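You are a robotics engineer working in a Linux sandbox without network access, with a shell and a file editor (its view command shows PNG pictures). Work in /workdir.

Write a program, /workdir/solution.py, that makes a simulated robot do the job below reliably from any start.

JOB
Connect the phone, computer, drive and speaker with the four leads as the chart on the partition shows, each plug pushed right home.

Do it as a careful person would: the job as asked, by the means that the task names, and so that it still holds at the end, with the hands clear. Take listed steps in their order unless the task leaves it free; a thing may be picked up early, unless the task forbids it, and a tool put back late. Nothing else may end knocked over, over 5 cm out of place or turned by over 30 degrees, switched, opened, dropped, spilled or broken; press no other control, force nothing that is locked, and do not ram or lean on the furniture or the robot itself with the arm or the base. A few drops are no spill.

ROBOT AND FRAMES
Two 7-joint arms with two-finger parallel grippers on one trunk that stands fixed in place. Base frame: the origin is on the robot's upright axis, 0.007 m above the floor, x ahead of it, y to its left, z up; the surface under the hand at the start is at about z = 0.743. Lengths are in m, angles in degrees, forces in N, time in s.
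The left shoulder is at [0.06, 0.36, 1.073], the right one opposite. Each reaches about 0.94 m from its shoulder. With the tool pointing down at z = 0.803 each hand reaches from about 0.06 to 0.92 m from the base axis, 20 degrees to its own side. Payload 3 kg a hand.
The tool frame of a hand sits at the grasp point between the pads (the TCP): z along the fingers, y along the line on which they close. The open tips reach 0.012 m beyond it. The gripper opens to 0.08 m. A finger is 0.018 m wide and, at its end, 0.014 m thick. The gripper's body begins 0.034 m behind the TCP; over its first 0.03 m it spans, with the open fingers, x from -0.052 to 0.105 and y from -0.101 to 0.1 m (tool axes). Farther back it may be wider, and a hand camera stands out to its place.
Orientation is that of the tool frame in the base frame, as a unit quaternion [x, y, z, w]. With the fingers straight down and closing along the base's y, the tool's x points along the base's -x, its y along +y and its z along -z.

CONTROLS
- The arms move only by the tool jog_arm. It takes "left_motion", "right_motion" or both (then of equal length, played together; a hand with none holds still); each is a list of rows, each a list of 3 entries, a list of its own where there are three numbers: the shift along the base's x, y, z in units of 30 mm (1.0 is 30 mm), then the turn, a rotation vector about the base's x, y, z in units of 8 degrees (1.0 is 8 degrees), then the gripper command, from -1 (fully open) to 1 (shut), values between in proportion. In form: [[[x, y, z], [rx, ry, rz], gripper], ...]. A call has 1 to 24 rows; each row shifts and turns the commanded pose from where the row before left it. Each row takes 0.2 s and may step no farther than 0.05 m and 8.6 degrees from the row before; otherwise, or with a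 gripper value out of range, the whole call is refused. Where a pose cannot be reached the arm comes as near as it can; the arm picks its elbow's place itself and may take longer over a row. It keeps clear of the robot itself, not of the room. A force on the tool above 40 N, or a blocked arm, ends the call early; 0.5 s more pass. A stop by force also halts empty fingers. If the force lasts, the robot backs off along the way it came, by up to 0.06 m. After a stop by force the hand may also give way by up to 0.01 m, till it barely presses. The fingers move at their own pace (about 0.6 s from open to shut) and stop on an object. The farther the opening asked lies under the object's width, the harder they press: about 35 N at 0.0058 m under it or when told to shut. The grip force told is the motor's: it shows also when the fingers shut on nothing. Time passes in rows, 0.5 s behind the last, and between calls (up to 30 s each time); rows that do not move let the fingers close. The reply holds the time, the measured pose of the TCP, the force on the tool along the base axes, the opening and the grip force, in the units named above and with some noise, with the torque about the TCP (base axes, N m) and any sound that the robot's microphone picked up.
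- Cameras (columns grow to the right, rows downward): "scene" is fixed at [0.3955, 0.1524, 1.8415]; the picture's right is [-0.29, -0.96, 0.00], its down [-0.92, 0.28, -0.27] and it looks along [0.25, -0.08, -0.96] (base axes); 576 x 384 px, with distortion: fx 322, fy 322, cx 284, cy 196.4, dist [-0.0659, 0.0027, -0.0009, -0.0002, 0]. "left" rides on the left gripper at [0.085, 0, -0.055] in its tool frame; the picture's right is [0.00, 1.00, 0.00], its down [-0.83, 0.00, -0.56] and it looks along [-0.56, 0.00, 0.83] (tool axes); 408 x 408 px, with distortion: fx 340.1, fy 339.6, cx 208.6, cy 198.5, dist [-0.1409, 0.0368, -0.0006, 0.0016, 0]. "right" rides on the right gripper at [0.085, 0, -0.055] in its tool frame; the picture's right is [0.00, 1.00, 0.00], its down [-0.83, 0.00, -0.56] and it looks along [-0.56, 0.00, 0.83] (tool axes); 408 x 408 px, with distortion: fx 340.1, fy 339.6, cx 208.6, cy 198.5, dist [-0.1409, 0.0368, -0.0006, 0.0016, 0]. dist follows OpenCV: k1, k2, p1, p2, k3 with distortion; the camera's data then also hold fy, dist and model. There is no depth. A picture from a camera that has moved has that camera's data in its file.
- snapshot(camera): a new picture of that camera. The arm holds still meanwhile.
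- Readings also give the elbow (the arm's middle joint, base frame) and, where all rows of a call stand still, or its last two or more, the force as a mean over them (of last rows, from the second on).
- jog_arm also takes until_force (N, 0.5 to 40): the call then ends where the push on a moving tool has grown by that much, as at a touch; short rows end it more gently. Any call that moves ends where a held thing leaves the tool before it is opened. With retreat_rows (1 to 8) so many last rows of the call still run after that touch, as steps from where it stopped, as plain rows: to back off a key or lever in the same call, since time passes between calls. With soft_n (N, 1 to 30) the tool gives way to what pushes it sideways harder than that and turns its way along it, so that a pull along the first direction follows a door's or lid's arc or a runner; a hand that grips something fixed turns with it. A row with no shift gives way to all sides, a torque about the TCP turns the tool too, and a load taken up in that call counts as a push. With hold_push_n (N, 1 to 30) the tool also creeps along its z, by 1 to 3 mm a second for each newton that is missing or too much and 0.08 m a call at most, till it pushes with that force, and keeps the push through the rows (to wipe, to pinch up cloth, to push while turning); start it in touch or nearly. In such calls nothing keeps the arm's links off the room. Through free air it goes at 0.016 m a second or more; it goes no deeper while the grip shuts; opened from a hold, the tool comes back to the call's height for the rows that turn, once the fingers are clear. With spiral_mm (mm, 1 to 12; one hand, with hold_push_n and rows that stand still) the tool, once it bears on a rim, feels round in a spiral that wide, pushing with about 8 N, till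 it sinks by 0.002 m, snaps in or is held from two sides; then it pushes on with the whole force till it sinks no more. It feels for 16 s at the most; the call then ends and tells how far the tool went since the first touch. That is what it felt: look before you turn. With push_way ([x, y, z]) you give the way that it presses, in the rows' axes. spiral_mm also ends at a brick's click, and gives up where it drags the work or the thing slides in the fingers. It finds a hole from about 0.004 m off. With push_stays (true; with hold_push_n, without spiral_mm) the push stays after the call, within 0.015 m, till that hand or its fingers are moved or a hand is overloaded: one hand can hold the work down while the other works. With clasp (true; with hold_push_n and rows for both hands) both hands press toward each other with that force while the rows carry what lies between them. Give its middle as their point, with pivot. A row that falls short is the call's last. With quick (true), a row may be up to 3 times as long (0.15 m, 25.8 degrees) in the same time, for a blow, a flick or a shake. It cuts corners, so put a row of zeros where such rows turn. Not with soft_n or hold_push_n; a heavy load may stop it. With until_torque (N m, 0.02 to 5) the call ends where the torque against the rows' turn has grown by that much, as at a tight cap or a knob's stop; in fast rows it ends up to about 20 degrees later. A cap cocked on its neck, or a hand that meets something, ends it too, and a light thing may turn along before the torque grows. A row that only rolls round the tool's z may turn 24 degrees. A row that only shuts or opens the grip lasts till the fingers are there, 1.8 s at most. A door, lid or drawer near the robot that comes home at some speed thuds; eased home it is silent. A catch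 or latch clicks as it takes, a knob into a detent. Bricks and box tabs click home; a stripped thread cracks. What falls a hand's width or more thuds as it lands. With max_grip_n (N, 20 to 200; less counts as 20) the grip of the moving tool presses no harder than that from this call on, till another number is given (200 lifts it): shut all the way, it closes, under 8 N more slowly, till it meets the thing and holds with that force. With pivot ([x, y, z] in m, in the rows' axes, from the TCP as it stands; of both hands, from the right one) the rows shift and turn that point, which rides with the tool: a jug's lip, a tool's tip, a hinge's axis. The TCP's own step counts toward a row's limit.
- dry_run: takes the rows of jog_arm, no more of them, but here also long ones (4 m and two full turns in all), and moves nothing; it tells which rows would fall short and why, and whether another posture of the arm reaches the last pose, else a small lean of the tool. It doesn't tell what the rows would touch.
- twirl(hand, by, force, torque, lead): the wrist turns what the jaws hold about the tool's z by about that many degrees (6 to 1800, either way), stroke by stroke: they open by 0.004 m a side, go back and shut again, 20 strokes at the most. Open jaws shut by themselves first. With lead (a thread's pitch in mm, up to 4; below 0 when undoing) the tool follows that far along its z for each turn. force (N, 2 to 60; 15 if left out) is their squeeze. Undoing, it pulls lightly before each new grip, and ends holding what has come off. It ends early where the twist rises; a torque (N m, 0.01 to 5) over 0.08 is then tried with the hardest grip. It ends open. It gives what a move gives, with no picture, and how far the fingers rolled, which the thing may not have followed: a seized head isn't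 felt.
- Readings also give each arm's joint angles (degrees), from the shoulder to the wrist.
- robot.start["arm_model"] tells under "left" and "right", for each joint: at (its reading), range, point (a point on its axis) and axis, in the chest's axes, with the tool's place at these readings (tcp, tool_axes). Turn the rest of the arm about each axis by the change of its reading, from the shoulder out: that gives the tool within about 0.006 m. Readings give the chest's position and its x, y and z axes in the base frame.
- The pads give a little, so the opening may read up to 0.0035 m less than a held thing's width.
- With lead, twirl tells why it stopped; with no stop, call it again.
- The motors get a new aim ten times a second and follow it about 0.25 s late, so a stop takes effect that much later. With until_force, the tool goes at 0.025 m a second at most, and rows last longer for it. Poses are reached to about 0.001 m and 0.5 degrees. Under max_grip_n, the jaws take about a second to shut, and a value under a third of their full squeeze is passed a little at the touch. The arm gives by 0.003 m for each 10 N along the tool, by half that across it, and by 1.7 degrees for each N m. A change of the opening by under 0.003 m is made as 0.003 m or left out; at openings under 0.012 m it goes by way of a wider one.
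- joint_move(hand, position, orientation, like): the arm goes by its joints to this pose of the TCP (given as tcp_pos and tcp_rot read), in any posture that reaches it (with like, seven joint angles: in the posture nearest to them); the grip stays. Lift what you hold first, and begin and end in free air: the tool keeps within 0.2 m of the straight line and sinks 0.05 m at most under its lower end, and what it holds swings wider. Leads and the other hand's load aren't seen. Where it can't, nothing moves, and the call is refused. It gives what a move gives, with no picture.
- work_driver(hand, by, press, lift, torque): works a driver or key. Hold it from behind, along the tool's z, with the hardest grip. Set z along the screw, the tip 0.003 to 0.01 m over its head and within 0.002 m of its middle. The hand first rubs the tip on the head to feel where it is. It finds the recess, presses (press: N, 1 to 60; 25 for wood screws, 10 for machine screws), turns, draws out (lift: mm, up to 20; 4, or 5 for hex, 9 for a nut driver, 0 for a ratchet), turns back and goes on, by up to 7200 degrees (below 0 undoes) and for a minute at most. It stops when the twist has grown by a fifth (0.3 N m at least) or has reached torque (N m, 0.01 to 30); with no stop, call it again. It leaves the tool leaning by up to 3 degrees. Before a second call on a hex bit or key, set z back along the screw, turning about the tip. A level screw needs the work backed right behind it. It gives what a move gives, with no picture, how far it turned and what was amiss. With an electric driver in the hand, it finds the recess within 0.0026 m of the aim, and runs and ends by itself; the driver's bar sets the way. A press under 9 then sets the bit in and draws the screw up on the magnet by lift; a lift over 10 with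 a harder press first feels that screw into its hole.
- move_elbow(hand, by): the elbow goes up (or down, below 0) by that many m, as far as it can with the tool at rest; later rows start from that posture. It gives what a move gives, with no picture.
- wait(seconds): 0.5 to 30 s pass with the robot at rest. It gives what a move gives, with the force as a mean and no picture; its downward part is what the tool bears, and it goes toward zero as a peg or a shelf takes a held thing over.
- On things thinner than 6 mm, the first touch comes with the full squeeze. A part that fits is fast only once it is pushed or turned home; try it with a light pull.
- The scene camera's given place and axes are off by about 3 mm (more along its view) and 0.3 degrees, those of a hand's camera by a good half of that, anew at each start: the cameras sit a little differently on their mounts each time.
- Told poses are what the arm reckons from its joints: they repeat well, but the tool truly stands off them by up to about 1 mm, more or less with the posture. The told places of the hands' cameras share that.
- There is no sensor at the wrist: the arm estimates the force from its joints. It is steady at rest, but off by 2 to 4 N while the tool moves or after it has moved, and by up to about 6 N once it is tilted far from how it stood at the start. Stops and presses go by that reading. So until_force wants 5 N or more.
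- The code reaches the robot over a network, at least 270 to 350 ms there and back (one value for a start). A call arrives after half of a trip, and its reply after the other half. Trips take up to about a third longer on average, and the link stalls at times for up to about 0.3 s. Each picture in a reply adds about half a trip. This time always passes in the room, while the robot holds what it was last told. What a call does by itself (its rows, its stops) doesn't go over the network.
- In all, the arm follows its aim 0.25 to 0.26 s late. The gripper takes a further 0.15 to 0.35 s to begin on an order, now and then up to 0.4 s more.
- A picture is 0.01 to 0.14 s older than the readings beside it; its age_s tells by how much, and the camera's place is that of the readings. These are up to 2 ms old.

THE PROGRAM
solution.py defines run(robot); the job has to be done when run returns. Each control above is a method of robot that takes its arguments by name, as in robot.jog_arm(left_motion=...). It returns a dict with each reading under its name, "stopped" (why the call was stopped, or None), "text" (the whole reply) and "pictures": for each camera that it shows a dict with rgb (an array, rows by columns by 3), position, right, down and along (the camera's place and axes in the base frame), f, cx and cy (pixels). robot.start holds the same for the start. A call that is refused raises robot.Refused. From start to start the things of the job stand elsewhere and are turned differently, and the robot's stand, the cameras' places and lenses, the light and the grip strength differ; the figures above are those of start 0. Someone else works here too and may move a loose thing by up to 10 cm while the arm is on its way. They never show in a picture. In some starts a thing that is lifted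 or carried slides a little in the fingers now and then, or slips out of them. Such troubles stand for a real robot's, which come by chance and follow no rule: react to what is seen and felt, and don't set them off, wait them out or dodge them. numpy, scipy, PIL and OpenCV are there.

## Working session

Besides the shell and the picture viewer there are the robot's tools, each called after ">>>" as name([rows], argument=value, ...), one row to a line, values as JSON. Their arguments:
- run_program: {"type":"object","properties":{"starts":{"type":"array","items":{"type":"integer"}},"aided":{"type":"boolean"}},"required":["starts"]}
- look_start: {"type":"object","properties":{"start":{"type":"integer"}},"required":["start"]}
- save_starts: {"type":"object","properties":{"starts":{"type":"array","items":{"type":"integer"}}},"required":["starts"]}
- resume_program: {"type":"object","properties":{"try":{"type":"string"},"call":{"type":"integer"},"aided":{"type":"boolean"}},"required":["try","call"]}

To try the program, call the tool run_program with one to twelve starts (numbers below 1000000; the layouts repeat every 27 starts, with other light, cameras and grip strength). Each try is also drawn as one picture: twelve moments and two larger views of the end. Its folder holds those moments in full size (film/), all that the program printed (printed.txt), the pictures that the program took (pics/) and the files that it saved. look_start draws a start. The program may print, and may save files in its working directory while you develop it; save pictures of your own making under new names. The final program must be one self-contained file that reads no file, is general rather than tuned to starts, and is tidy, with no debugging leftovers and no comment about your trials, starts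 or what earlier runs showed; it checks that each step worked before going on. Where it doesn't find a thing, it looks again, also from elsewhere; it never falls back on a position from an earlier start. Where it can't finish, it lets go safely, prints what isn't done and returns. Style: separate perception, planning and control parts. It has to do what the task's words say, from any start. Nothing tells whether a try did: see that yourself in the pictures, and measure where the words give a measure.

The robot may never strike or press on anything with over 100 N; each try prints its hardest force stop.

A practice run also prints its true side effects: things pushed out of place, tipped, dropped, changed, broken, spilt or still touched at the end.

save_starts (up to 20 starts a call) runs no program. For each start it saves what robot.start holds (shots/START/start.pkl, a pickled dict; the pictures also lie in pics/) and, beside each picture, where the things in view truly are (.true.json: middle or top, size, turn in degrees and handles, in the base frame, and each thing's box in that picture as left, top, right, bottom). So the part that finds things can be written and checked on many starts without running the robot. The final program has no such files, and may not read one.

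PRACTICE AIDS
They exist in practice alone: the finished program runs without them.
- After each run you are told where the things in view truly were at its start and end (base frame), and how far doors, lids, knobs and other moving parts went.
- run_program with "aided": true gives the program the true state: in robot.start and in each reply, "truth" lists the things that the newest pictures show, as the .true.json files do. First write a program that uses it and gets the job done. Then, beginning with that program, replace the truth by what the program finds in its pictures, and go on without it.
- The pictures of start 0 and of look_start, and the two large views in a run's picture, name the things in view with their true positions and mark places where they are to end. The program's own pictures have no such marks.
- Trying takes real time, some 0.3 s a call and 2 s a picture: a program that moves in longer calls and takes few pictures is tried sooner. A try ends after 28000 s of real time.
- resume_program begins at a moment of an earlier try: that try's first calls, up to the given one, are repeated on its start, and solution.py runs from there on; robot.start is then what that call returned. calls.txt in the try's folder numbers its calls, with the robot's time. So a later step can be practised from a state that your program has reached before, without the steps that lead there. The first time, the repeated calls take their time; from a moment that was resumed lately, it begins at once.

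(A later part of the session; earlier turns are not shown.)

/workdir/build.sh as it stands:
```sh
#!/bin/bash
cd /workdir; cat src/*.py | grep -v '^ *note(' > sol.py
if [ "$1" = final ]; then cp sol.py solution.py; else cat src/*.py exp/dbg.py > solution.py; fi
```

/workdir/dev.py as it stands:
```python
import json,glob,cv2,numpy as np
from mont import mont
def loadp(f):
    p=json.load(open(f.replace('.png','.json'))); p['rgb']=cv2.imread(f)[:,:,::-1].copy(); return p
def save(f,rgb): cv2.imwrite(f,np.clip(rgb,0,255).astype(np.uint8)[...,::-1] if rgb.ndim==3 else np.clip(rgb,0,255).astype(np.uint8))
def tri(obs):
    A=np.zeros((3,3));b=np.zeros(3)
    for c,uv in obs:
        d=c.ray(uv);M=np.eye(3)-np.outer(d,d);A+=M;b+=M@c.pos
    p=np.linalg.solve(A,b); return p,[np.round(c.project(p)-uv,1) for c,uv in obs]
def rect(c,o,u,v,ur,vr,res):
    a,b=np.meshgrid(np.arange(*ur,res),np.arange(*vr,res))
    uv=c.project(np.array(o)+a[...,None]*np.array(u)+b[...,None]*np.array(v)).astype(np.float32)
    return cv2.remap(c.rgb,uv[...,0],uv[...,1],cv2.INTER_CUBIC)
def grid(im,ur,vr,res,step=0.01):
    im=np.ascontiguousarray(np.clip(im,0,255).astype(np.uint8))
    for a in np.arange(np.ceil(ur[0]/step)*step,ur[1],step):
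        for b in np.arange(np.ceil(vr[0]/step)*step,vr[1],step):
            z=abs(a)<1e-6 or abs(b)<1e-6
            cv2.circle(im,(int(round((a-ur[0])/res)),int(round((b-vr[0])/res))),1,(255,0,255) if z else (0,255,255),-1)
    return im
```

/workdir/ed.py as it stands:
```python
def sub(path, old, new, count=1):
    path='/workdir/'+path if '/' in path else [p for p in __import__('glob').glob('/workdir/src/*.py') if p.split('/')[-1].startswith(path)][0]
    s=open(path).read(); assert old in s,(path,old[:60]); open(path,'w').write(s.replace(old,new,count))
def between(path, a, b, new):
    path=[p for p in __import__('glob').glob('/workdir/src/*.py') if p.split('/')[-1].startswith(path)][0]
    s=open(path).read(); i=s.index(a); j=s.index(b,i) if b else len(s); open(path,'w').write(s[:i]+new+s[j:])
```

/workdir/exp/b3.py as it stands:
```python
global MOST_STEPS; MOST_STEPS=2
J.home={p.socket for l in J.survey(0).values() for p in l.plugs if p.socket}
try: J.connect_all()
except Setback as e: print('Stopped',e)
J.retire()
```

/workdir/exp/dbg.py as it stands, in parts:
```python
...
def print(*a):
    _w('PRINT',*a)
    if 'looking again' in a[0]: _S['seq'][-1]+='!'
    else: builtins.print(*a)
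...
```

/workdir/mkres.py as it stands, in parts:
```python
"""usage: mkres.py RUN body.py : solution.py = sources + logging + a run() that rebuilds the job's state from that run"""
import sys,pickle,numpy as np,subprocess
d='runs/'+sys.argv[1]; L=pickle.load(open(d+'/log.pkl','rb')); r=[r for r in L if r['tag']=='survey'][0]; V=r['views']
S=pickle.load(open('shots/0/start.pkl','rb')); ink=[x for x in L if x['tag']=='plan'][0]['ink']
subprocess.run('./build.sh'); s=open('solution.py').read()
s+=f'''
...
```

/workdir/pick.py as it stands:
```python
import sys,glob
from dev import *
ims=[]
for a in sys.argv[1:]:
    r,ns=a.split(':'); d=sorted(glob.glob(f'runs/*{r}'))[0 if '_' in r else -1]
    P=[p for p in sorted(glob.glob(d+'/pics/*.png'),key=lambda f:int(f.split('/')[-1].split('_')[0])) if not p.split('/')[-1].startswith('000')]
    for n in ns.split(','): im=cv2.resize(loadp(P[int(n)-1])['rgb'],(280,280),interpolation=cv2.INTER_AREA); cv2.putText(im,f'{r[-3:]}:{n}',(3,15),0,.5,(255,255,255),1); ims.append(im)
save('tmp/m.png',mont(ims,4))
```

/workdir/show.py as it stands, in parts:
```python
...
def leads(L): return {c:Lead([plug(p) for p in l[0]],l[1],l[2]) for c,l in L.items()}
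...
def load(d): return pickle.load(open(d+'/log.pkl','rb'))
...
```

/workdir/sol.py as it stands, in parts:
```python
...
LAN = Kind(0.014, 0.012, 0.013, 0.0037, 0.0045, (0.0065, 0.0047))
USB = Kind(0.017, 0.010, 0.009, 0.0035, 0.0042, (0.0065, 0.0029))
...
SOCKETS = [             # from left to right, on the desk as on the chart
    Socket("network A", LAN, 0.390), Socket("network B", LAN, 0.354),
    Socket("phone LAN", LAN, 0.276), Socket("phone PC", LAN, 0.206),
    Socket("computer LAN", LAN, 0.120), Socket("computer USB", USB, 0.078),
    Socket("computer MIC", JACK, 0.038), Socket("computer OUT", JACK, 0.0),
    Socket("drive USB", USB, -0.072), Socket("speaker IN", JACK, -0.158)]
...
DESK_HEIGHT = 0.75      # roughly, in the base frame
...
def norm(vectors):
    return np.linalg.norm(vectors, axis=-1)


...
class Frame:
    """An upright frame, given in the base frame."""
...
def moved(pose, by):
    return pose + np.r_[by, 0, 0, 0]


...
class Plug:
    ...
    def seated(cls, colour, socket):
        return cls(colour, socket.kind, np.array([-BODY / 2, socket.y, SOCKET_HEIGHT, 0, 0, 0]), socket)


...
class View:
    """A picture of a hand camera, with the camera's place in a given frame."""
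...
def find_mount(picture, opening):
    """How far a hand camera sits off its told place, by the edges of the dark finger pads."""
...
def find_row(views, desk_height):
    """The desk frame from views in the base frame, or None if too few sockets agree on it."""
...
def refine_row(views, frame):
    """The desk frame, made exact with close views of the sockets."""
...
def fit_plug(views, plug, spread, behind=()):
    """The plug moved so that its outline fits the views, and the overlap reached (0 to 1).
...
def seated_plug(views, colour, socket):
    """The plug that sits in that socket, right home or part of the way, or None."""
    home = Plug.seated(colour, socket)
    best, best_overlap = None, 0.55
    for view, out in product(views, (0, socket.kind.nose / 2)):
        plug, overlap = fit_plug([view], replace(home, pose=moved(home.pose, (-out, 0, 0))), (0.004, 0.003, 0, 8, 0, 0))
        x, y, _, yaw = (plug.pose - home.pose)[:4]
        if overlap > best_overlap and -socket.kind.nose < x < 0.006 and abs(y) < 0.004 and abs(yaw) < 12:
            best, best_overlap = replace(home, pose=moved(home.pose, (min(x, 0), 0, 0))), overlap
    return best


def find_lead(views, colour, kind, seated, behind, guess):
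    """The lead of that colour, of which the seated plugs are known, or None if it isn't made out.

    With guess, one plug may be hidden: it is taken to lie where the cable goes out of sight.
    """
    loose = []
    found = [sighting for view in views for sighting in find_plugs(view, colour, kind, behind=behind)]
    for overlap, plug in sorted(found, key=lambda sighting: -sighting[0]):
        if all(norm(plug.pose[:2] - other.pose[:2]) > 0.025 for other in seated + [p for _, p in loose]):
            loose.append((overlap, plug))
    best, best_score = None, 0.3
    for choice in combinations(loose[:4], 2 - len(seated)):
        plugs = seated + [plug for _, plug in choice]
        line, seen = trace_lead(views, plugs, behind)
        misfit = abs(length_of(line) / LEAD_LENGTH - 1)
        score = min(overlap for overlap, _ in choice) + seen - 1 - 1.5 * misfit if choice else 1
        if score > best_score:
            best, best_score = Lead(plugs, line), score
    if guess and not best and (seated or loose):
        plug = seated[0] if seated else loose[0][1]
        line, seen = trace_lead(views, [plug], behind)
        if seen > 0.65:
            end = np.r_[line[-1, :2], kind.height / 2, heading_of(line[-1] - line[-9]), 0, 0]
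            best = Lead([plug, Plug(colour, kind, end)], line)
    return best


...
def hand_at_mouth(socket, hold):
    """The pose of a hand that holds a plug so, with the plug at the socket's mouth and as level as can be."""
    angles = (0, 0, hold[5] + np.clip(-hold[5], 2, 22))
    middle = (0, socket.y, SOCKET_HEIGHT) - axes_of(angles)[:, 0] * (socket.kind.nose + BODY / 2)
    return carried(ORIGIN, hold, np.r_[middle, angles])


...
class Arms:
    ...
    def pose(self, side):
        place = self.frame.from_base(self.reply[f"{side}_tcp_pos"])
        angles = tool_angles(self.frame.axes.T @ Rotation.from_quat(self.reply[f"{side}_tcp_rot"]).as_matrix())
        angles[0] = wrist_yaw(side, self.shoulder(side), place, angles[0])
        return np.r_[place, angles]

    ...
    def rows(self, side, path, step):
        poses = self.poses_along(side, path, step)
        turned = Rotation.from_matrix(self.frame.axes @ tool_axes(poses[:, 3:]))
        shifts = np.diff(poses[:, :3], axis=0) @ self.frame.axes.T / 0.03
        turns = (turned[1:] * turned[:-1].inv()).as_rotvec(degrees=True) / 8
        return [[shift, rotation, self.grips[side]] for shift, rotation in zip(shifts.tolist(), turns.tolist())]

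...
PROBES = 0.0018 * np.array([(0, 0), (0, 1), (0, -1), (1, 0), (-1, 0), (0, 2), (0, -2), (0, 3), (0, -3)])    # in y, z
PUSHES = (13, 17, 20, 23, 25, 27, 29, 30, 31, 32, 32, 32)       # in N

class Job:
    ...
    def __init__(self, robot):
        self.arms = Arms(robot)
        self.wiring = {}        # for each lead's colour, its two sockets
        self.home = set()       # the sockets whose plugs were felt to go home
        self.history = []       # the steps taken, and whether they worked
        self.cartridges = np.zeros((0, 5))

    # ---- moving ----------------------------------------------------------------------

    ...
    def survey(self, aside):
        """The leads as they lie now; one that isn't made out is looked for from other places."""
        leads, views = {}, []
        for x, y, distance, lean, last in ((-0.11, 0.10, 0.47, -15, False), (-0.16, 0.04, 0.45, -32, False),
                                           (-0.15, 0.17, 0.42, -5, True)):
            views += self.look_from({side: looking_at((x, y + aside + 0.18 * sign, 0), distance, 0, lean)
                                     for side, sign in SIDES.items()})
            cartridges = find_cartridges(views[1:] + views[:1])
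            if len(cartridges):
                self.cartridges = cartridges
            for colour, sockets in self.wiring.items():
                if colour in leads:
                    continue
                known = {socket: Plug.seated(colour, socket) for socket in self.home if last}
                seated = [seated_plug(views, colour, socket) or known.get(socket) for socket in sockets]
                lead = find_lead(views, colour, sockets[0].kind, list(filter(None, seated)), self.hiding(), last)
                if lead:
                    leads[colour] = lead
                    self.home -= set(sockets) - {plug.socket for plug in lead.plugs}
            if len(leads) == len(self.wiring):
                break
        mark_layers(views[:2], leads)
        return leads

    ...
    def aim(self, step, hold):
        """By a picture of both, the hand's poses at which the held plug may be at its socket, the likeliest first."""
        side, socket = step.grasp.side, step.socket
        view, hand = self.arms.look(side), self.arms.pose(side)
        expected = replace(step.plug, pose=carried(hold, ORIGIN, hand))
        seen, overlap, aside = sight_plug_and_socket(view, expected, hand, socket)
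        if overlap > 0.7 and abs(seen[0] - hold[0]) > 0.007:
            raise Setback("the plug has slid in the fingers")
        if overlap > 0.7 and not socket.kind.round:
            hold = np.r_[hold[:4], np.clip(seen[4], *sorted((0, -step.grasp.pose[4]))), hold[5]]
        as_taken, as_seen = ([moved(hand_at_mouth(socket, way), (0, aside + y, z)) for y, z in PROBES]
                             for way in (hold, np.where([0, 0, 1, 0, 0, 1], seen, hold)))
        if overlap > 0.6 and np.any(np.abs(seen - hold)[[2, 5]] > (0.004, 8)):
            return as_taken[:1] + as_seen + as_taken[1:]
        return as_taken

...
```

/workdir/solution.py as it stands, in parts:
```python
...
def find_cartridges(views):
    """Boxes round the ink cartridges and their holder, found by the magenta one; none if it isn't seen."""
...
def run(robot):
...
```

```bash
cd /workdir && python3 pick.py 045_start567:115,131,142,150,156,167,181,187,191,196,204,217,229,232,233,236,246,255,276,335
```

```text
(no output)
```

View /workdir/tmp/m.png

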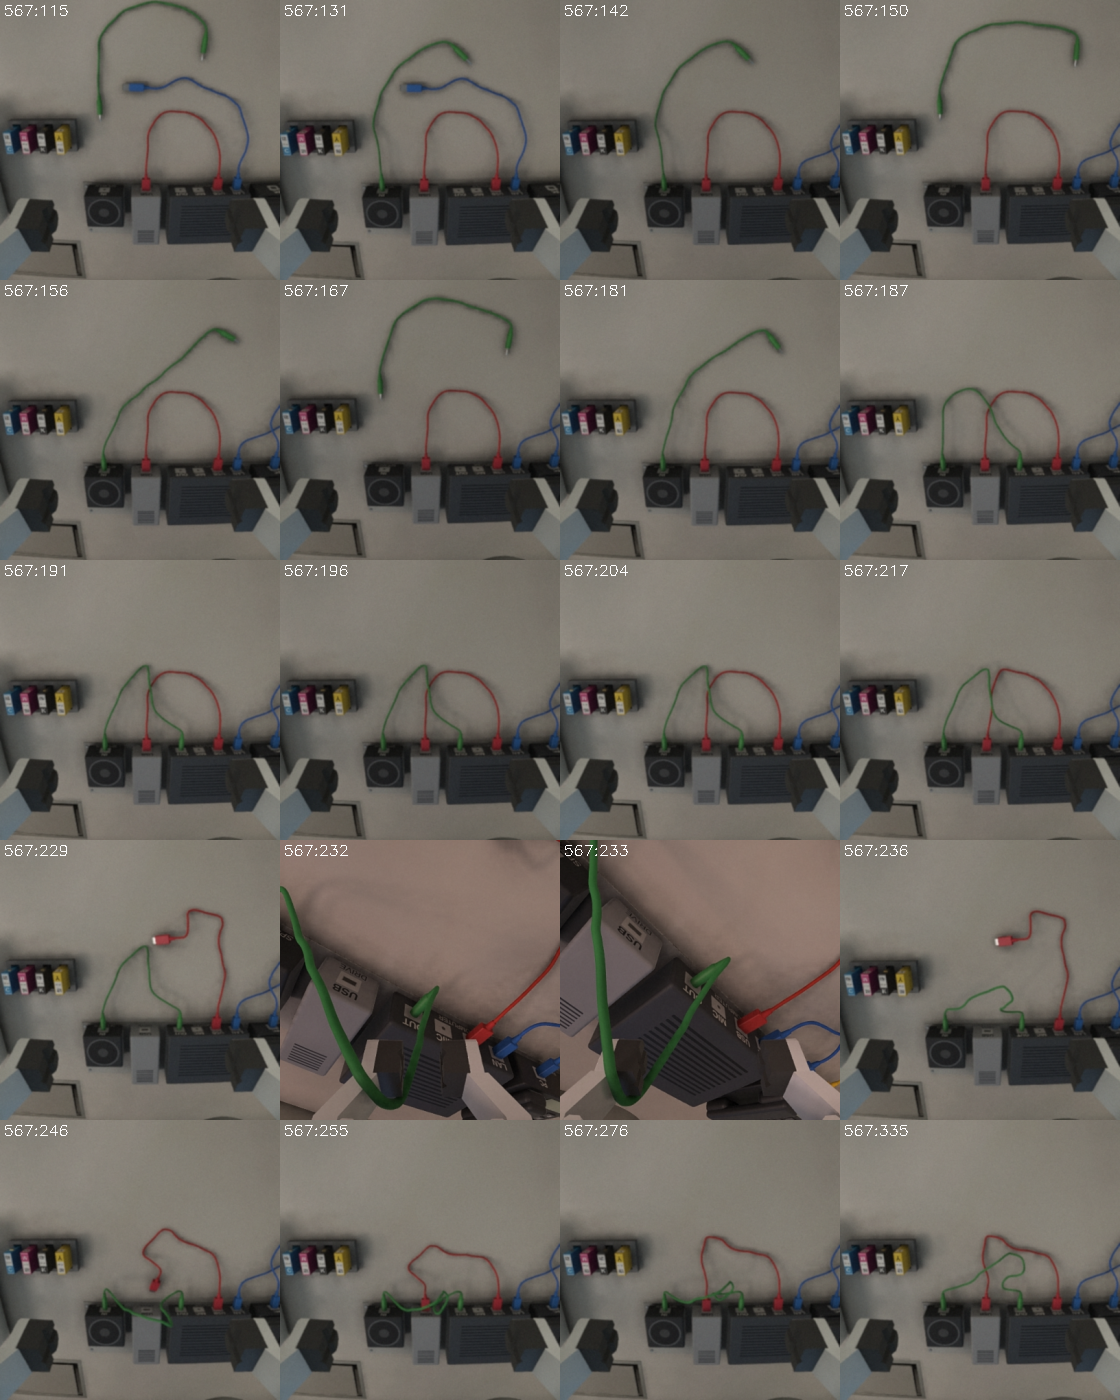

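```bash
cd /workdir && cat > replay.py <<'E'
"""Rebuild the views of a clean run from its saved pictures."""
import glob,json,sys
from sol import *
def files(d): return [f for f in sorted(glob.glob(f'runs/{d}/pics/*.png'),key=lambda f:(int(f.split('/')[-1].split('_')[0]),f)) if 'scene' not in f]
def picture(f): return {**json.load(open(f[:-4]+'.json')),'rgb':cv2.imread(f)[:,:,::-1].copy()}
def side_of(f): return f.split('_')[-1][:-4]
N={s.name:s for s in SOCKETS}
WIRING={'red':[N['computer USB'],N['drive USB']],'yellow':[N['network B'],N['phone LAN']],'green':[N['computer OUT'],N['speaker IN']],'blue':[N['phone PC'],N['computer LAN']]}
class Run:
    def __init__(s,d):
        s.F=files(d); s.mounts={side_of(f):find_mount(picture(f),.08) for f in s.F[:2]}
        s.frame=Frame(); s.frame=find_row([s.view(-1),s.view(0)],DESK_HEIGHT); s.frame=refine_row([s.view(1),s.view(2)],s.frame)
    def view(s,n):
        f=s.F[n+1]; return View(picture(f),s.frame,s.mounts[side_of(f)])
    def surveys(s):
        z=[json.load(open(f[:-4]+'.json'))['position'][2]-s.frame.origin[2] for f in s.F]
        return [i-1 for i in range(4,len(z)-1) if side_of(s.F[i])=='left' and side_of(s.F[i+1])=='right' and min(z[i],z[i+1])>.36]
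E
cat > t_seated.py <<'E'
from replay import *
np.set_printoptions(suppress=True,precision=1,linewidth=200)
R=Run('045_start567'); print({k:v*1000 for k,v in R.mounts.items()},R.frame)
for n in (114,125,130,141,180,186,203):
    V=[R.view(n),R.view(n+1)]; print('survey',n)
    for c in('green','red'):
        for s in WIRING[c]:
            home=Plug.seated(c,s); o=[]
            for v in V:
                p,ov=fit_plug([v],home,(0.004,0.003,0,8,0,0)); d=(p.pose-home.pose)[[0,1,3]]*[1e3,1e3,1]; o.append(f'{d} {ov:.2f}')
            print('  ',c,s.name,*o,bool(seated_plug(V,c,s)))
E
python3 t_seated.py
```

```text
{'left': array([-3.1,  0.7,  2.6]), 'right': array([ 1.3,  0.9, -0.8])} Frame(origin=(np.float64(0.6892263188664011), np.float64(0.012380531896937861), np.float64(0.744802704044963)), yaw=np.float64(2.8682873365046175))
survey 114
   green computer OUT [0. 0. 0.] 0.00 [0. 0. 0.] 0.00 False
   green speaker IN [0. 0. 0.] 0.00 [0. 0. 0.] 0.00 False
   red computer USB [-0.   0.9 -0.2] 0.88 [-1.2 -4.1  1.7] 0.87 True
   red drive USB [0. 0. 0.] 0.00 [-0.5 -3.7  0.4] 0.86 True
survey 125
   green computer OUT [0. 0. 0.] 0.00 [0. 0. 0.] 0.00 False
   green speaker IN [0. 0. 0.] 0.00 [-1.6 -4.7  1.3] 0.83 False
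   red computer USB [ 0.7  1.3 -0.1] 0.88 [-1.3 -4.   1.9] 0.88 True
   red drive USB [0. 0. 0.] 0.00 [-0.5 -3.6  0.2] 0.86 True
survey 130
   green computer OUT [0. 0. 0.] 0.00 [0. 0. 0.] 0.00 False
   green speaker IN [0. 0. 0.] 0.00 [-1.7 -4.7  1.7] 0.82 False
   red computer USB [0.3 1.2 0.4] 0.88 [-1.6 -4.3  1.8] 0.87 True
   red drive USB [0. 0. 0.] 0.00 [-0.7 -3.9  0.3] 0.85 True
survey 141
   green computer OUT [0. 0. 0.] 0.00 [0. 0. 0.] 0.00 False
   green speaker IN [0. 0. 0.] 0.00 [-0.9 -4.4  1. ] 0.81 False
   red computer USB [ 0.3  1.3 -0.3] 0.89 [-1.  -3.9  1.7] 0.88 True
   red drive USB [0. 0. 0.] 0.00 [-0.3 -3.6  0.5] 0.85 True
survey 180
   green computer OUT [0. 0. 0.] 0.00 [0. 0. 0.] 0.00 False
   green speaker IN [0. 0. 0.] 0.00 [-1.1 -3.8 -0.7] 0.81 True
   red computer USB [ 0.7  1.  -0.4] 0.88 [-1.6 -4.   1.8] 0.87 True
   red drive USB [0. 0. 0.] 0.00 [-0.8 -3.7  0.2] 0.85 True
survey 186
   green computer OUT [0.  1.1 1.6] 0.84 [-1.8 -3.7  2.9] 0.78 True
   green speaker IN [0. 0. 0.] 0.00 [-1.  -4.5  0.9] 0.81 False
   red computer USB [ 0.5  1.1 -0.3] 0.88 [-1.2 -4.2  1.4] 0.87 True
   red drive USB [0. 0. 0.] 0.00 [-0.7 -3.6  0.7] 0.85 True
survey 203
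   green computer OUT [-0.5  1.4  1.9] 0.84 [-1.6 -4.   1.5] 0.79 True
   green speaker IN [0. 0. 0.] 0.00 [-1.1 -4.3 -0.4] 0.82 False
   red computer USB [ 0.4  1.1 -0.4] 0.89 [-1.1 -4.1  1.6] 0.87 True
   red drive USB [0. 0. 0.] 0.00 [-0.4 -3.9  1.1] 0.86 True
```

```bash
cd /workdir && nproc && cat > t_seated2.py <<'E'
from replay import *
from multiprocessing import Pool
np.set_printoptions(suppress=True,precision=1,linewidth=200)
def one(d):
    R=Run(d); rows={0:[],1:[]}; lost=0; seen=set()
    for n in R.surveys():
        V=[R.view(n),R.view(n+1)]
        for c,ss in WIRING.items():
            for s in ss:
                home=Plug.seated(c,s); there=False
                for i,v in enumerate(V):
                    p,ov=fit_plug([v],home,(0.004,0.003,0,8,0,0)); e=(p.pose-home.pose)[[0,1,3]]*[1e3,1e3,1]
                    if ov>.7 and abs(e[0])<7 and abs(e[2])<15: rows[i].append([*e,ov*100]); there=True
                ok=bool(seated_plug(V,c,s))
                lost+=(there or s in seen) and not ok
                if there: seen.add(s)
    return d,lost,[f'mean {np.mean(r,0)[:2]} max {np.abs(r).max(0)[:3]}' if r else '' for r in rows.values()]
if __name__=='__main__':
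    for r in Pool(4).imap(one,sorted(p.split('/')[-1] for p in glob.glob('runs/04[45]_*'))): print(r[0][-3:],'missed',r[1],'| L',r[2][0],'| R',r[2][1])
E
OMP_NUM_THREADS=1 python3 t_seated2.py
```

```text
2multiprocessing.pool.RemoteTraceback: 
"""
Traceback (most recent call last):
  File "/workdir/t_seated2.py", line 5, in one
    R=Run(d); rows={0:[],1:[]}; lost=0; seen=set()
  File "/workdir/replay.py", line 12, in __init__
    s.frame=Frame(); s.frame=find_row([s.view(-1),s.view(0)],DESK_HEIGHT); s.frame=refine_row([s.view(1),s.view(2)],s.frame)
                                                                                               ~~~~~~^^^
  File "/workdir/replay.py", line 14, in view
    f=s.F[n+1]; return View(picture(f),s.frame,s.mounts[side_of(f)])
                       ~~~~^^^^^^^^^^^^^^^^^^^^^^^^^^^^^^^^^^^^^^^^^
  File "/workdir/sol.py", line 228, in __init__
    self.axes = left @ right @ frame.axes
                               ^^^^^^^^^^
AttributeError: 'NoneType' object has no attribute 'axes'
"""

The above exception was the direct cause of the following exception:

Traceback (most recent call last):
  File "/workdir/t_seated2.py", line 19, in <module>
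    for r in Pool(4).imap(one,sorted(p.split('/')[-1] for p in glob.glob('runs/04[45]_*'))): print(r[0][-3:],'missed',r[1],'| L',r[2][0],'| R',r[2][1])
             ~~~~~~~~~~~~^^^^^^^^^^^^^^^^^^^^^^^^^^^^^^^^^^^^^^^^^^^^^^^^^^^^^^^^^^^^^^^^^^
AttributeError: 'NoneType' object has no attribute 'axes'
```

```bash
cd /workdir && python3 - <<'E'
s=open('replay.py').read()
s=s.replace("        s.frame=Frame(); s.frame=find_row([s.view(-1),s.view(0)],DESK_HEIGHT); s.frame=refine_row([s.view(1),s.view(2)],s.frame)\n",
"""        for n in (-1,1,3,5):
            s.frame=Frame(); f=find_row([s.view(n),s.view(n+1)],DESK_HEIGHT); f=f and refine_row([s.view(n+2),s.view(n+3)],f)
            if f: s.frame=f; break
""")
open('replay.py','w').write(s)
E
sed -i 's/Pool(4)/Pool(2)/' t_seated2.py; time OMP_NUM_THREADS=1 python3 t_seated2.py
```

```text
553 missed 0 | L mean [-1.4  0.7] max [2.1 1.5 2. ] | R mean [-1.5 -0.8] max [2.8 1.5 4.7]
554 missed 0 | L mean [-1.6  0.7] max [3.  1.5 2.6] | R mean [-0.3 -1. ] max [2.5 2.3 1.8]
555 missed 0 | L mean [-0.7 -0.2] max [2.4 0.8 1.5] | R mean [-1.6  0.5] max [2.6 1.3 2.5]
556 missed 0 | L mean [-0.3  0.9] max [1.2 1.5 2.4] | R mean [-0.7 -0.6] max [1.1 1.8 2. ]
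557 missed 0 | L mean [-1.5  1.1] max [3.1 1.8 3.3] | R mean [-1.3  0. ] max [2.4 1.1 0.9]
558 missed 0 | L mean [0.6 1.4] max [1.7 2.4 2.4] | R mean [-0.6 -0.9] max [1.2 2.  2.7]
559 missed 0 | L mean [-0.4  0.7] max [1.  1.5 2.3] | R mean [-0.8 -0.3] max [1.8 1.4 1.4]
560 missed 0 | L mean [-1.9  0.7] max [3.7 1.4 3. ] | R mean [ 0.5 -0.8] max [1.5 1.8 1.3]
561 missed 0 | L mean [0.4 0.1] max [1.1 0.6 1.8] | R mean [ 0.2 -1.5] max [1.  2.3 1.1]
562 missed 0 | L mean [-0.6  0.1] max [1.5 1.  2.7] | R mean [-0.3 -0.3] max [2.  1.3 2.2]
563 missed 0 | L mean [ 0.6 -0.2] max [1.4 0.9 2.5] | R mean [-1.  -1.6] max [2.5 2.5 1.8]
564 missed 0 | L mean [-1.1 -0.7] max [1.7 1.6 3.7] | R mean [-1.3 -0.6] max [1.8 1.6 3.8]
565 missed 0 | L mean [-1.  -0.6] max [1.7 1.1 2.7] | R mean [-1.1 -0.7] max [2.  1.7 1.4]
566 missed 0 | L mean [0.2 1. ] max [1.2 1.6 1.4] | R mean [-1.9 -1.7] max [3.1 2.4 1.8]
567 missed 80 | L mean [-0.4  1.3] max [1.8 2.2 3.4] | R mean [-1.3 -4.3] max [5.2 6.2 6.1]
568 missed 0 | L mean [-0.9  0.5] max [1.7 1.2 2.3] | R mean [-1.1 -0.7] max [2.  1.7 2.1]
569 missed 0 | L mean [-1.8 -0.1] max [3.  1.1 4. ] | R mean [-0.4 -1.1] max [3.3 2.3 2.5]
570 missed 0 | L mean [ 0.8 -3.1] max [2.  4.5 3.5] | R mean [-2.1  0.9] max [4.2 1.9 1.8]
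571 missed 0 | L mean [-2.   1.2] max [2.9 1.6 2.4] | R mean [-1.3 -1.3] max [2.  2.2 1.2]
572 missed 0 | L mean [-1.  -0.9] max [2.5 1.3 1.9] | R mean [-0.5 -1. ] max [1.5 1.7 2.5]
573 missed 0 | L mean [-0.8 -0.4] max [1.5 1.1 1.8] | R mean [-0.1 -0.8] max [1.5 1.9 2.6]
574 missed 0 | L mean [-1.6  0.2] max [3.  1.1 3.2] | R mean [-0.8 -1.1] max [1.9 2.2 2.9]
575 missed 0 | L mean [-1.2 -0.1] max [2.2 0.6 2.1] | R mean [-1.   0.8] max [1.9 2.  2.1]
576 missed 0 | L mean [-0.8  2.5] max [2.7 3.8 1.7] | R mean [-0.6 -0.6] max [1.5 1.4 1.7]
real	2m32.657s
user	4m59.952s
sys	0m1.089s
```

```bash
cd /workdir && python3 - <<'E'
from ed import *
sub('c_','''    for view, out in product(views, (0, socket.kind.nose / 2)):
        plug, overlap = fit_plug([view], replace(home, pose=moved(home.pose, (-out, 0, 0))), (0.004, 0.003, 0, 8, 0, 0))
        x, y, _, yaw = (plug.pose - home.pose)[:4]
        if overlap > best_overlap and -socket.kind.nose < x < 0.006 and abs(y) < 0.004 and abs(yaw) < 12:
''','''    for view, out in product(views, (0, socket.kind.nose / 2)):
        plug, overlap = fit_plug([view], replace(home, pose=moved(home.pose, (-out, 0, 0))), (0.004, 0.003, 0, 8, 0, 0))
        x, y, _, yaw = (plug.pose - home.pose)[:4]
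        squint = 0.003 + 0.013 * norm(home.pose[:3] - view.place)
        if overlap > best_overlap and -socket.kind.nose < x < squint and abs(y) < squint and abs(yaw) < 12:
''')
sub('f','''                if lead:
                    leads[colour] = lead
''','''                if lead and (last or not any(in_doubt(plug, sockets) for plug in lead.plugs)):
                    leads[colour] = lead
''')
sub('c_','''def find_lead(''','''def in_doubt(plug, sockets):
    """Whether a plug that seems to lie loose is seen where one in those sockets would be."""
    return not plug.socket and any(norm(plug.pose[:2] - (0, socket.y)) < 0.016 for socket in sockets)


def find_lead(''')
E
./build.sh final; cat > t_seated3.py <<'E'
from replay import *
R=Run('045_start567'); m=R.mounts['right'].copy()
for extra in (0,-.002,.002,-.004,.004):
    R.mounts['right']=m+[0,extra,0]
    print(extra,[sum(bool(seated_plug([R.view(n),R.view(n+1)],c,s)) for c in WIRING for s in WIRING[c]) for n in (186,190,195,203,216,254,275,334)])
R=Run('044_start559')
print(' '.join(f"{i-1}{side_of(f)[0]}{int(round((json.load(open(f[:-4]+'.json'))['position'][2]-R.frame.origin[2])*100))}" for i,f in enumerate(R.F)))
E
python3 t_seated3.py
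```

```text
0 [8, 8, 8, 8, 8, 8, 8, 8]
-0.002 [8, 8, 8, 8, 8, 8, 8, 8]
0.002 [8, 8, 8, 8, 8, 8, 8, 8]
-0.004 [8, 8, 8, 8, 8, 8, 8, 8]
0.004 [8, 8, 8, 8, 8, 8, 8, 8]
-1l37 0r41 1l20 2r20 3r32 4l44 5r44 6l20 7l12 8l22 9l44 10r44 11l20 12l12 13l22 14l44 15r44 16l20 17l12 18l21 19l45 20r44 21l20 22l12 23l22 24l44 25r44 26l20 27l12 28l22 29l44 30r44 31l20 32l10 33l7 34l20 35l44 36r44 37l10 38l20 39l44 40r45 41l20 42l11 43l8 44l20 45l44 46r44 47l10 48l20 49l44 50r44 51l20 52l10 53l7 54l20 55l44 56r44 57l20 58l12 59l22 60l44 61r44 62l20 63l10 64l7 65l20 66l44 67r44 68l12 69l22 70l44 71r44 72l20 73l10 74l7 75l20 76l44 77r44 78l20 79l10 80l7 81l20 82l44 83r45 84r20 85r10 86r8 87r20 88l44 89r44 90r20 91r10 92r8 93r20 94l45 95r45 96r20 97r10 98r8 99r20 100l44 101r44 102r20 103r10 104r8 105r20 106l44 107r44 108r20 109r10 110r8 111r20 112l23 113l23 114r23
```

```bash
cd /workdir && python3 pick.py 044_start559:83,85,86,87,89,91,92,93,95,97,98,99,101,103,104,105 && awk '{printf "%s:%s ", $1, int($2)} $4=="snapshot"{printf "S\n"}' runs/044_start559/calls.txt | sed -n '84,106p' | cut -c1-420
```

```text
374:862 375:863 376:867 377:868 378:871 379:872 380:872 S
381:876 382:876 S
383:877 384:880 385:882 386:883 387:884 388:896 389:898 390:898 S
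391:900 392:901 393:903 394:905 395:906 396:907 397:910 398:912 399:913 400:914 401:915 402:916 403:917 404:918 405:919 406:920 407:921 408:922 409:923 410:924 411:927 412:929 413:931 414:932 415:933 416:934 417:935 418:937 419:938 420:939 421:940 422:942 423:943 424:944 425:945 426:946 427:948 428:949 429:952 430:958 431:961 432:962 433:964 434:969 435:970 S
436:971 437:973 438:974 S
439:974 S
440:980 441:982 442:982 S
443:986 444:986 S
445:988 446:990 447:992 448:993 449:995 450:1001 451:1003 452:1003 S
453:1005 454:1006 455:1009 456:1010 457:1011 458:1012 459:1015 460:1017 461:1018 462:1019 463:1020 464:1021 465:1022 466:1023 467:1024 468:1025 469:1026 470:1027 471:1028 472:1030 473:1032 474:1034 475:1036 476:1037 477:1038 478:1039 479:1040 480:1042 481:1043 482:1044 483:1045 484:1046 485:1048 486:1049 487:1050 488:1051 489:1053 490:1054 491:1057 492:1063 493:1066 494:1067 495:1068 496:1074 497:1074 S
498:1077 499:1079 500:1079 S
501:1079 S
502:1085 503:1087 504:1088 S
505:1091 506:1092 S
507:1093 508:1096 509:1098 510:1099 511:1100 512:1107 513:1108 514:1109 S
515:1111 516:1112 517:1115 518:1116 519:1117 520:1118 521:1121 522:1123 523:1124 524:1125 525:1126 526:1127 527:1128 528:1129 529:1130 530:1131 531:1132 532:1133 533:1134 534:1135 535:1137 536:1140 537:1141 538:1143 539:1144 540:1145 541:1146 542:1147 543:1149 544:1150 545:1151 546:1152 547:1153 548:1154 549:1156 550:1157 551:1159 552:1160 553:1162 554:1166 555:1167 S
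556:1169 557:1171 558:1171 S
559:1172 S
560:1178 561:1181 562:1181 S
563:1185 564:1185 S
565:1187 566:1189 567:1191 568:1192 569:1194 570:1197 571:1198 572:1199 S
573:1200 574:1201 575:1205 576:1206 577:1207 578:1209 579:1210 580:1211 581:1212 582:1213 583:1214 584:1215 585:1216 586:1217 587:1218 588:1219 589:1221 590:1223 591:1225 592:1226 593:1227 594:1229 595:1230 596:1231 597:1232 598:1233 599:1235 600:1237 601:1242 602:1242 S
603:1244 604:1247 605:1247 S
```

View /workdir/tmp/m.png

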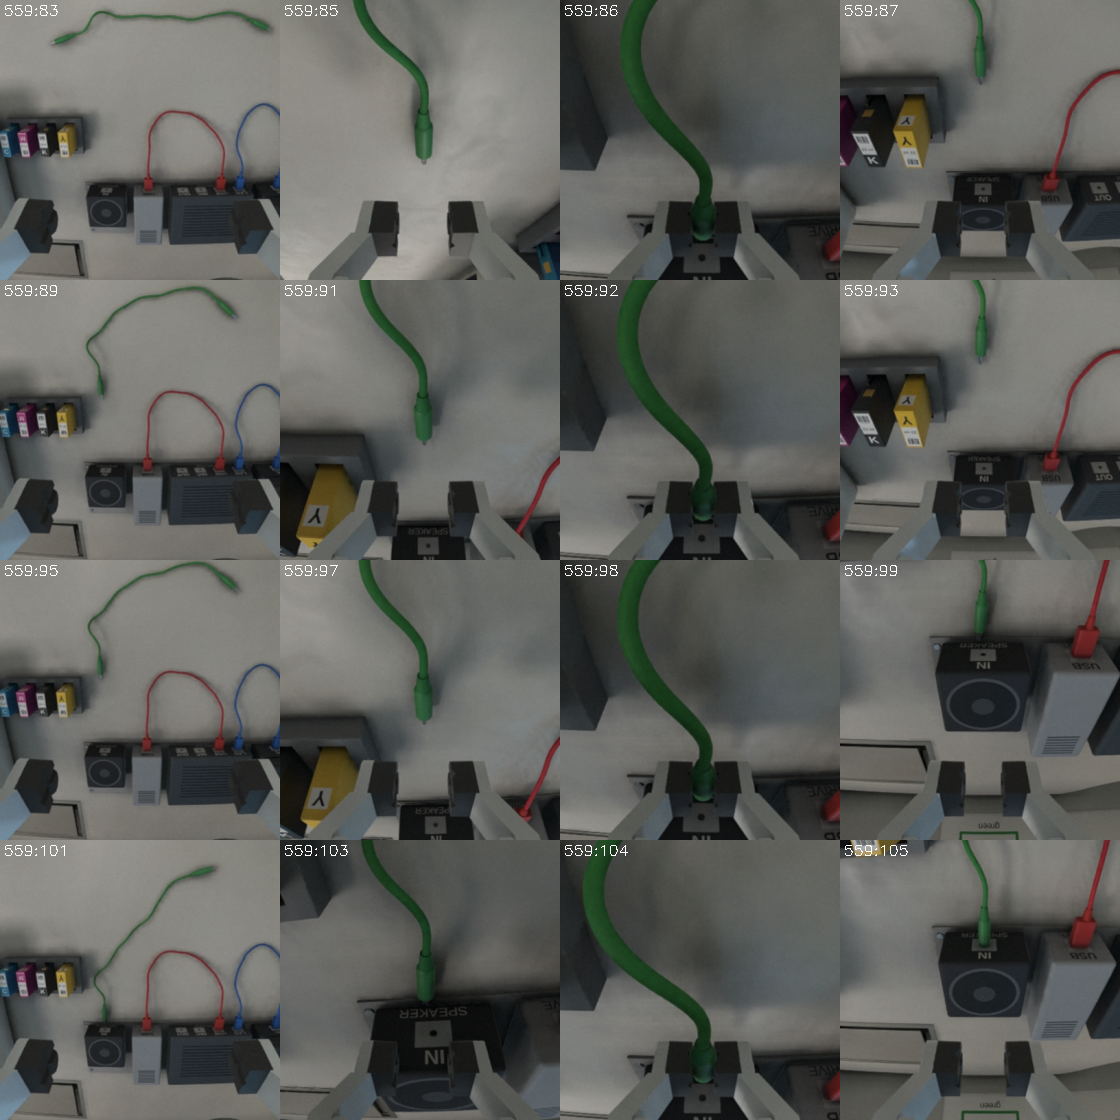

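```bash
cd /workdir && sed -n '364,383p' runs/044_start559/calls.txt | tr '\n' ';'; python3 - <<'E'
s=open('mkres.py').read()
a=s.index("d='runs/'"); b=s.index("subprocess.run(")
s=s[:a]+"""from replay import Run,find_cartridges
R=Run(sys.argv[1]); n=R.surveys()[0]; r={'frame':(R.frame.origin,R.frame.yaw)}; V=[(0,0,R.mounts[s]) for s in('left','right')]
S=pickle.load(open('shots/0/start.pkl','rb')); ink=find_cartridges([R.view(n+1),R.view(n)])
"""+s[b:]
open('mkres2.py','w').write(s)
E
python3 mkres2.py 044_start559 exp/b2.py; tail -12 solution.py | cut -c1-200
```

```text
364 840.4 s jog_arm;365 841.6 s jog_arm;366 843.9 s jog_arm;367 845.5 s jog_arm;368 850.0 s jog_arm;369 850.3 s snapshot;370 852.9 s jog_arm;371 856.7 s jog_arm;372 857.0 s snapshot;373 857.4 s snapshot;374 862.0 s joint_move;375 863.6 s jog_arm;376 867.8 s jog_arm;377 868.9 s jog_arm;378 871.0 s joint_move;379 872.0 s jog_arm;380 872.3 s snapshot;381 876.0 s jog_arm;382 876.2 s snapshot;383 877.8 s jog_arm;
def _run(robot):
    J=Job.__new__(Job); A=J.arms=Arms.__new__(Arms); A.robot=robot; A.reply=robot.start; A.sounds=set(); A.frame=Frame((0.7331125947057251, 0.015666532520388864, 0.7529683080405718),1.8809331477016893
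    A.grips={s:1. if A.reply[s+'_grip_force']>10 else float(np.clip(1-2*A.opening(s)/.08,-1,1)) for s in SIDES}; A.mounts={'left':np.array([-0.003610104257816495, 0.0010423922498851669, 0.001743133583
    M={'left': {'at': [3.95, -36.8, 2.73, 151.23, 1.74, 65.58, 5.39], 'range': [[-164.0, 164.0], [-99.0, 99.0], [-164.0, 164.0], [6.0, 174.0], [-164.0, 164.0], [-33.0, 179.0], [-209.0, 119.0]], 'point
    N={s.name:s for s in SOCKETS}; J.wiring={'red':[N['computer USB'],N['drive USB']],'yellow':[N['network B'],N['phone LAN']],'green':[N['computer OUT'],N['speaker IN']],'blue':[N['phone PC'],N['comp
    J.home=set(); J.history=[]; J.cartridges=np.array([[-0.14294188714665884, -0.08094188714665884, -0.34910274827041116, -0.21510274827041118, 0.065], [-0.14894188714665885, -0.07494188714665885, -0.
    J.home={p.socket for l in J.survey(0).values() for p in l.plugs if p.socket}
    try: J.connect_all()
    except Setback as e: print('Stopped',e)
    print(len(J.open_ends()).__str__()+' open')
    J.retire()
```

>>> resume_program(try="044_start559", call=373, aided=true)

```text
start 559: the program ran to its end; ended at 1248 s after 216 calls; force stops 0; side effects: none; picture: runs/046_start559/film.png
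truly, at the start (base frame, m): yellow lead middle [0.518, 0.082, 0.756]; yellow plug middle [0.509, 0.27, 0.759], turned 19.0 degrees; yellow plug middle [0.528, -0.107, 0.759], turned -177.0 degrees; green lead middle [0.642, 0.143, 0.758]; green plug middle [0.638, 0.328, 0.758], turned -8.0 degrees; green plug middle [0.6, -0.021, 0.758], turned 128.0 degrees; blue lead middle [0.634, 0.152, 0.757]; blue plug middle [0.596, 0.336, 0.759], turned -3.0 degrees; blue plug middle [0.684, -0.033, 0.759], turned -178.0 degrees; red lead middle [0.658, 0.073, 0.755]; red plug middle [0.682, 0.262, 0.758], turned -7.0 degrees; red plug middle [0.633, -0.116, 0.758], turned 173.0 degrees; ink cartridge middle [0.627, -0.212, 0.787], turned -88.0 degrees; ink cartridge middle [0.625, -0.25, 0.787], turned 92.0 degrees; ink cartridge middle [0.629, -0.287, 0.787], turned -88.0 degrees; cartridge holder middle [0.627, -0.269, 0.762], turned -88.0 degrees
truly, at the end (base frame, m): yellow lead middle [0.607, 0.332, 0.766]; yellow plug middle [0.709, 0.369, 0.78], turned -88.0 degrees; yellow plug middle [0.712, 0.291, 0.78], turned -88.0 degrees; green lead middle [0.633, -0.083, 0.767]; green plug middle [0.72, 0.016, 0.78], turned -88.0 degrees; green plug middle [0.725, -0.143, 0.78], turned -88.0 degrees; blue lead middle [0.614, 0.173, 0.766]; blue plug middle [0.714, 0.221, 0.78], turned -89.0 degrees; blue plug middle [0.716, 0.135, 0.779], turned -88.0 degrees; red lead middle [0.623, 0.011, 0.766]; red plug middle [0.716, 0.094, 0.78], turned -88.0 degrees; red plug middle [0.721, -0.056, 0.78], turned -88.0 degrees; ink cartridge middle [0.627, -0.212, 0.787], turned -88.0 degrees; ink cartridge middle [0.625, -0.25, 0.787], turned 92.0 degrees; ink cartridge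 middle [0.629, -0.287, 0.787], turned -88.0 degrees; cartridge holder middle [0.627, -0.269, 0.762], turned -88.0 degrees
0 open
> G! G! G G real 330 cpu 22 elbow 0.38
```

```bash
cd /workdir && ./build.sh final && grep -v "tuck\|risen\|inspect" runs/046_start559/log.txt | cut -c1-190 | head -110
```

```text
#0 t=866 [3, 4] right green15 -> speaker IN grasp [-299. -224.   13.  -73.    0.   10.] risk 0.06 cost 2.25
  located [5, 6] [-297.6 -227.9    5.   -75.1    0.    -0. ] ERR [ 0.7 -0.5 -2. ] 0.7 tilt 81
  STOP 6 stopped in row 7 (right hand): the force on the tool changed by as much as was asked; the commanded pose now lies on the row's line, as far along as the tool got
  down [0.  0.2 0.3] True J [ 51.  22. -25. 151.  -3.  10. 103.] elbow -0.24
  socket  {'off': [0.0, -1.6, 0.5], 'match': 887.6}
  hold [7] [  1.5  -9.  -10.1] seen [  1.5   0.   -9.    0.  -10.1] 0.00 w 0.0092 ERR [ 1.4  0.2 -1.9] 1.8 tilt 81
  probe  {'depth': 2.3, 'mouth': [-158.8, 35.6], 'lean': 10.1, 'at': [-0.6, -0.2]} [-1.4  0.   0.7]  True
  probe  {'depth': 6.6, 'mouth': [-158.8, 37.4], 'lean': 10.1, 'at': [-0.1, -0.3]} [ 0.5  0.2 -0.2]  True
  push 9.1 [-15.4   0.5   4.7] 
  push 9.1 [-17.8   0.6   2.4] 
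  push 9.1 [-20.7   0.4   2.8] 
  push 9.0 [-22.8   0.3   1.7] 
  push 9.0 [-25.    0.4   1. ] 
  push 9.0 [-27.9   0.    1.7] 
  push 8.9 [-28.9   0.7  -1.1] 
  push 8.9 [-29.9   0.3   0.9] 
  push 8.9 [-29.8   0.3   0.7] 
  push 8.9 [-32.1   0.5  -0.1] 
  push 8.9 [-33.4  -0.    2.3] 
  push 8.9 [-31.8   0.5  -0.2] 
  eased 0.0 [-2.7 -1.2 -9.8] 
  push 17.3 [-2.6  0.6  1.8] 
  push 14.9 [-2.  -0.   1.3] 
  push 13.1 [-2.3  0.3  1.1] 
  push 11.3 [-1.6  0.5  0.5] 
  push 9.3 [-1.5  0.8  0.6] 
  push 7.6 [-1.2  0.6  0.4] 
  push 5.3 [-1.3  0.3 -0.3] 
  push 3.5 [-1.3  0.8  0.5] 
  push 1.1 [-0.9  0.3  0.4] 
  push -1.1 [-0.7  0.7  0.5] 
  eased 0.0 [-0.6  0.8  0.5] 
PRINT green lead: the plug didn't go home; looking again
  at [-172.7 -159.9   44.2   -0.2   -0.    10.2] [ 1.6 -0.7  1. ] 0.0092 None [24.4, 26.8, -2.6, 132.6, -12.4, 11.4, 32.5]
#1 t=982 [9, 10] right green15 -> speaker IN grasp [-180. -165.   13.    1.    0.   10.] risk 0.00 cost 2.08
  located [11, 12] [-174.4 -164.4    5.    -1.7    0.    -0. ] ERR [ 1.2 -0.4 -2. ] 1.2 tilt 80
  down [0.2 0.3 0.2] True J [ 27.  31.  -5. 132.  -8.   8.  31.] elbow -0.26
  socket  {'off': [0.0, -1.7, 0.3], 'match': 900.8}
  hold [13] [ 1.4 -8.9 -9.8] seen [  4.   -0.8  -6.7  -4.1 -22.1] 0.49 w 0.0092 ERR [ 1.4 -0.4 -2. ] 2.0 tilt 80
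  probe  {'depth': 1.6, 'mouth': [-158.9, 35.5], 'lean': 9.8, 'at': [-0.7, -0.4]} [-0.4 -0.1  0.7]  True
  probe  {'depth': 6.0, 'mouth': [-158.9, 37.3], 'lean': 9.8, 'at': [0.1, 0.4]} [ 0.   0.2 -0.3]  True
  push 9.6 [-16.5   0.1   2.9] 
  push 9.6 [-16.6   0.2   1.4] 
  push 9.6 [-19.6   0.2   2.1] 
  push 9.6 [-21.8   0.    1.3] 
  push 9.5 [-27.    0.1   0.6] 
  push 9.5 [-27.1  -0.2   0.8] 
  push 9.5 [-29.6  -0.2  -0.3] 
  push 9.5 [-28.9   1.6  -0.5] 
  push 9.8 [-34.2  -1.    3. ] 
  push 9.8 [-27.8   1.7  -2.7] 
  push 9.8 [-37.3  -1.6   3.3] 
  push 9.8 [-29.4  -0.3  -0.3] 
  eased 0.0 [-1.9  1.3 -8.9] 
  push 17.3 [-1.7 -0.1  1.5] 
  push 15.5 [-1.3 -0.1  1.1] 
  push 13.2 [-1.1  0.   0.9] 
  push 10.9 [-0.9 -0.9  0.4] 
  push 8.9 [-0.8 -0.5  0.8] 
  push 7.3 [-0.6 -1.   0.9] 
  push 4.9 [-1.2 -0.4  0.8] 
  push 2.9 [-1.3 -0.1  1.1] 
  push 1.0 [-1.9 -0.4  1. ] 
  push -1.1 [-1.7  0.4  0.4] 
  eased 0.0 [-1.7  0.3  0.6] 
PRINT green lead: the plug didn't go home; looking again
  at [-172.6 -159.1   43.3   -0.2   -0.2   10.1] [ 1.9 -1.  -0.1] 0.0092 None [27.4, 27.0, -4.8, 132.5, -8.5, 11.4, 29.6]
#2 t=1085 [15, 16] right green15 -> speaker IN grasp [-180. -165.   13.    1.    0.   10.] risk 0.80 cost 2.88
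  located [17, 18] [-174.4 -164.6    5.    -1.3    0.    -0. ] ERR [ 1.2 -0.6 -2. ] 1.6 tilt 80
  down [-0.1  0.3  0.2] True J [ 30.  31.  -7. 132.  -5.   7.  28.] elbow -0.25
  socket  {'off': [0.0, -1.7, 0.3], 'match': 897.4}
  hold [19] [  1.5  -8.9 -10.2] seen [  1.5   0.   -8.9   0.  -10.2] 0.00 w 0.0092 ERR [ 2.1 -0.2 -1.6] 2.0 tilt 82
  probe  {'depth': 1.9, 'mouth': [-158.9, 35.5], 'lean': 10.2, 'at': [-0.2, -0.5]} [-1.5  0.1  2.3]  True
  probe  {'depth': 6.8, 'mouth': [-158.9, 37.3], 'lean': 10.2, 'at': [0.3, -0.4]} [ 0.5  0.2 -1.3]  True
  push 8.8 [-13.7   1.1   1.4] 
  push 8.7 [-20.4   0.5   1.8] 
  push 8.7 [-20.6   0.4   2. ] 
  push 8.7 [-22.7   0.6   0.6] 
  push 8.7 [-22.8   0.4   1.1] 
  push 8.7 [-28.2   0.2   0.9] 
  push 8.5 [-30.3   0.2   0. ] 
  push 8.5 [-30.1   0.2  -0.1] 
  push 8.5 [-30.1   0.2   0. ] 
  push 8.5 [-33.   -0.    0.9] 
  push 8.5 [-32.9   0.1   0.7] 
  push 8.5 [-29.7   0.4  -0.2] 
  eased 0.0 [-2.4  1.1 -8.5] 
  push 19.4 [-8.5 -0.4  0.2] 
  push 18.9 [-11.5   0.8  -0.5] 
  push 17.4 [-14.2   0.8  -0.2] 
  push 15.0 [-14.2   1.1   0. ] snap 
  eased 0.0 [-3.3  1.  -0.8] snap 
#3 t=1166 [21, 22] right green15 -> computer OUT grasp [-304.   17.   13.  112.    0.   10.] risk 0.00 cost 1.21
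  located [23, 24] [-304.3   21.8    5.   111.9    0.    -0. ] ERR [ 1.  -0.9 -0. ] -0.2 tilt 90
  down [ 0.4 -0.4  0.3] True J [ 24.  32.  19. 131.  -2.  16. -72.] elbow -0.24
  socket  {'off': [0.0, -0.5, 0.4], 'match': 856.4}
  hold [25] [ 1.8 -9.1 -9.8] seen [  2.1  -1.1  -8.   -3.9 -15.3] 0.70 w 0.0089 ERR [ 0.2  0.2 -0.2] -0.4 tilt 90
  probe  {'depth': 13.9, 'mouth': [1.1, 35.6], 'lean': 9.8, 'at': [-0.8, -0.6]} [-8.9 -1.5  2.6] {'snap'} False
  eased 0.0 [-5.7 -2.5  2.2] snap 
PRINT 0 open
```

```bash
cd /workdir && python3 - <<'E'
from ed import *
sub('f','''PUSHES = (''','''AIMS = (0, 0, -0.003, 0.003)    # in z, from one attempt at a socket to the next: a bent cable can tilt its plug
PUSHES = (''')
sub('f','''        self.cartridges = np.zeros((0, 5))

    # ---- moving''','''        self.aimed_at = []      # the sockets to which a plug was brought, once for each time
        self.cartridges = np.zeros((0, 5))

    # ---- moving''')
sub('f','''        as_taken, as_seen = ([moved(hand_at_mouth(socket, way), (0, aside + y, z)) for y, z in PROBES]
''','''        higher = AIMS[self.aimed_at.count(socket) % len(AIMS)]
        self.aimed_at.append(socket)
        as_taken, as_seen = ([moved(hand_at_mouth(socket, way), (0, aside + y, higher + z)) for y, z in PROBES]
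''')
E
(echo "J.aimed_at=[N['speaker IN']]*2"; cat exp/b2.py) > exp/b3.py; python3 mkres2.py 044_start559 exp/b3.py
```

```text
(no output)
```

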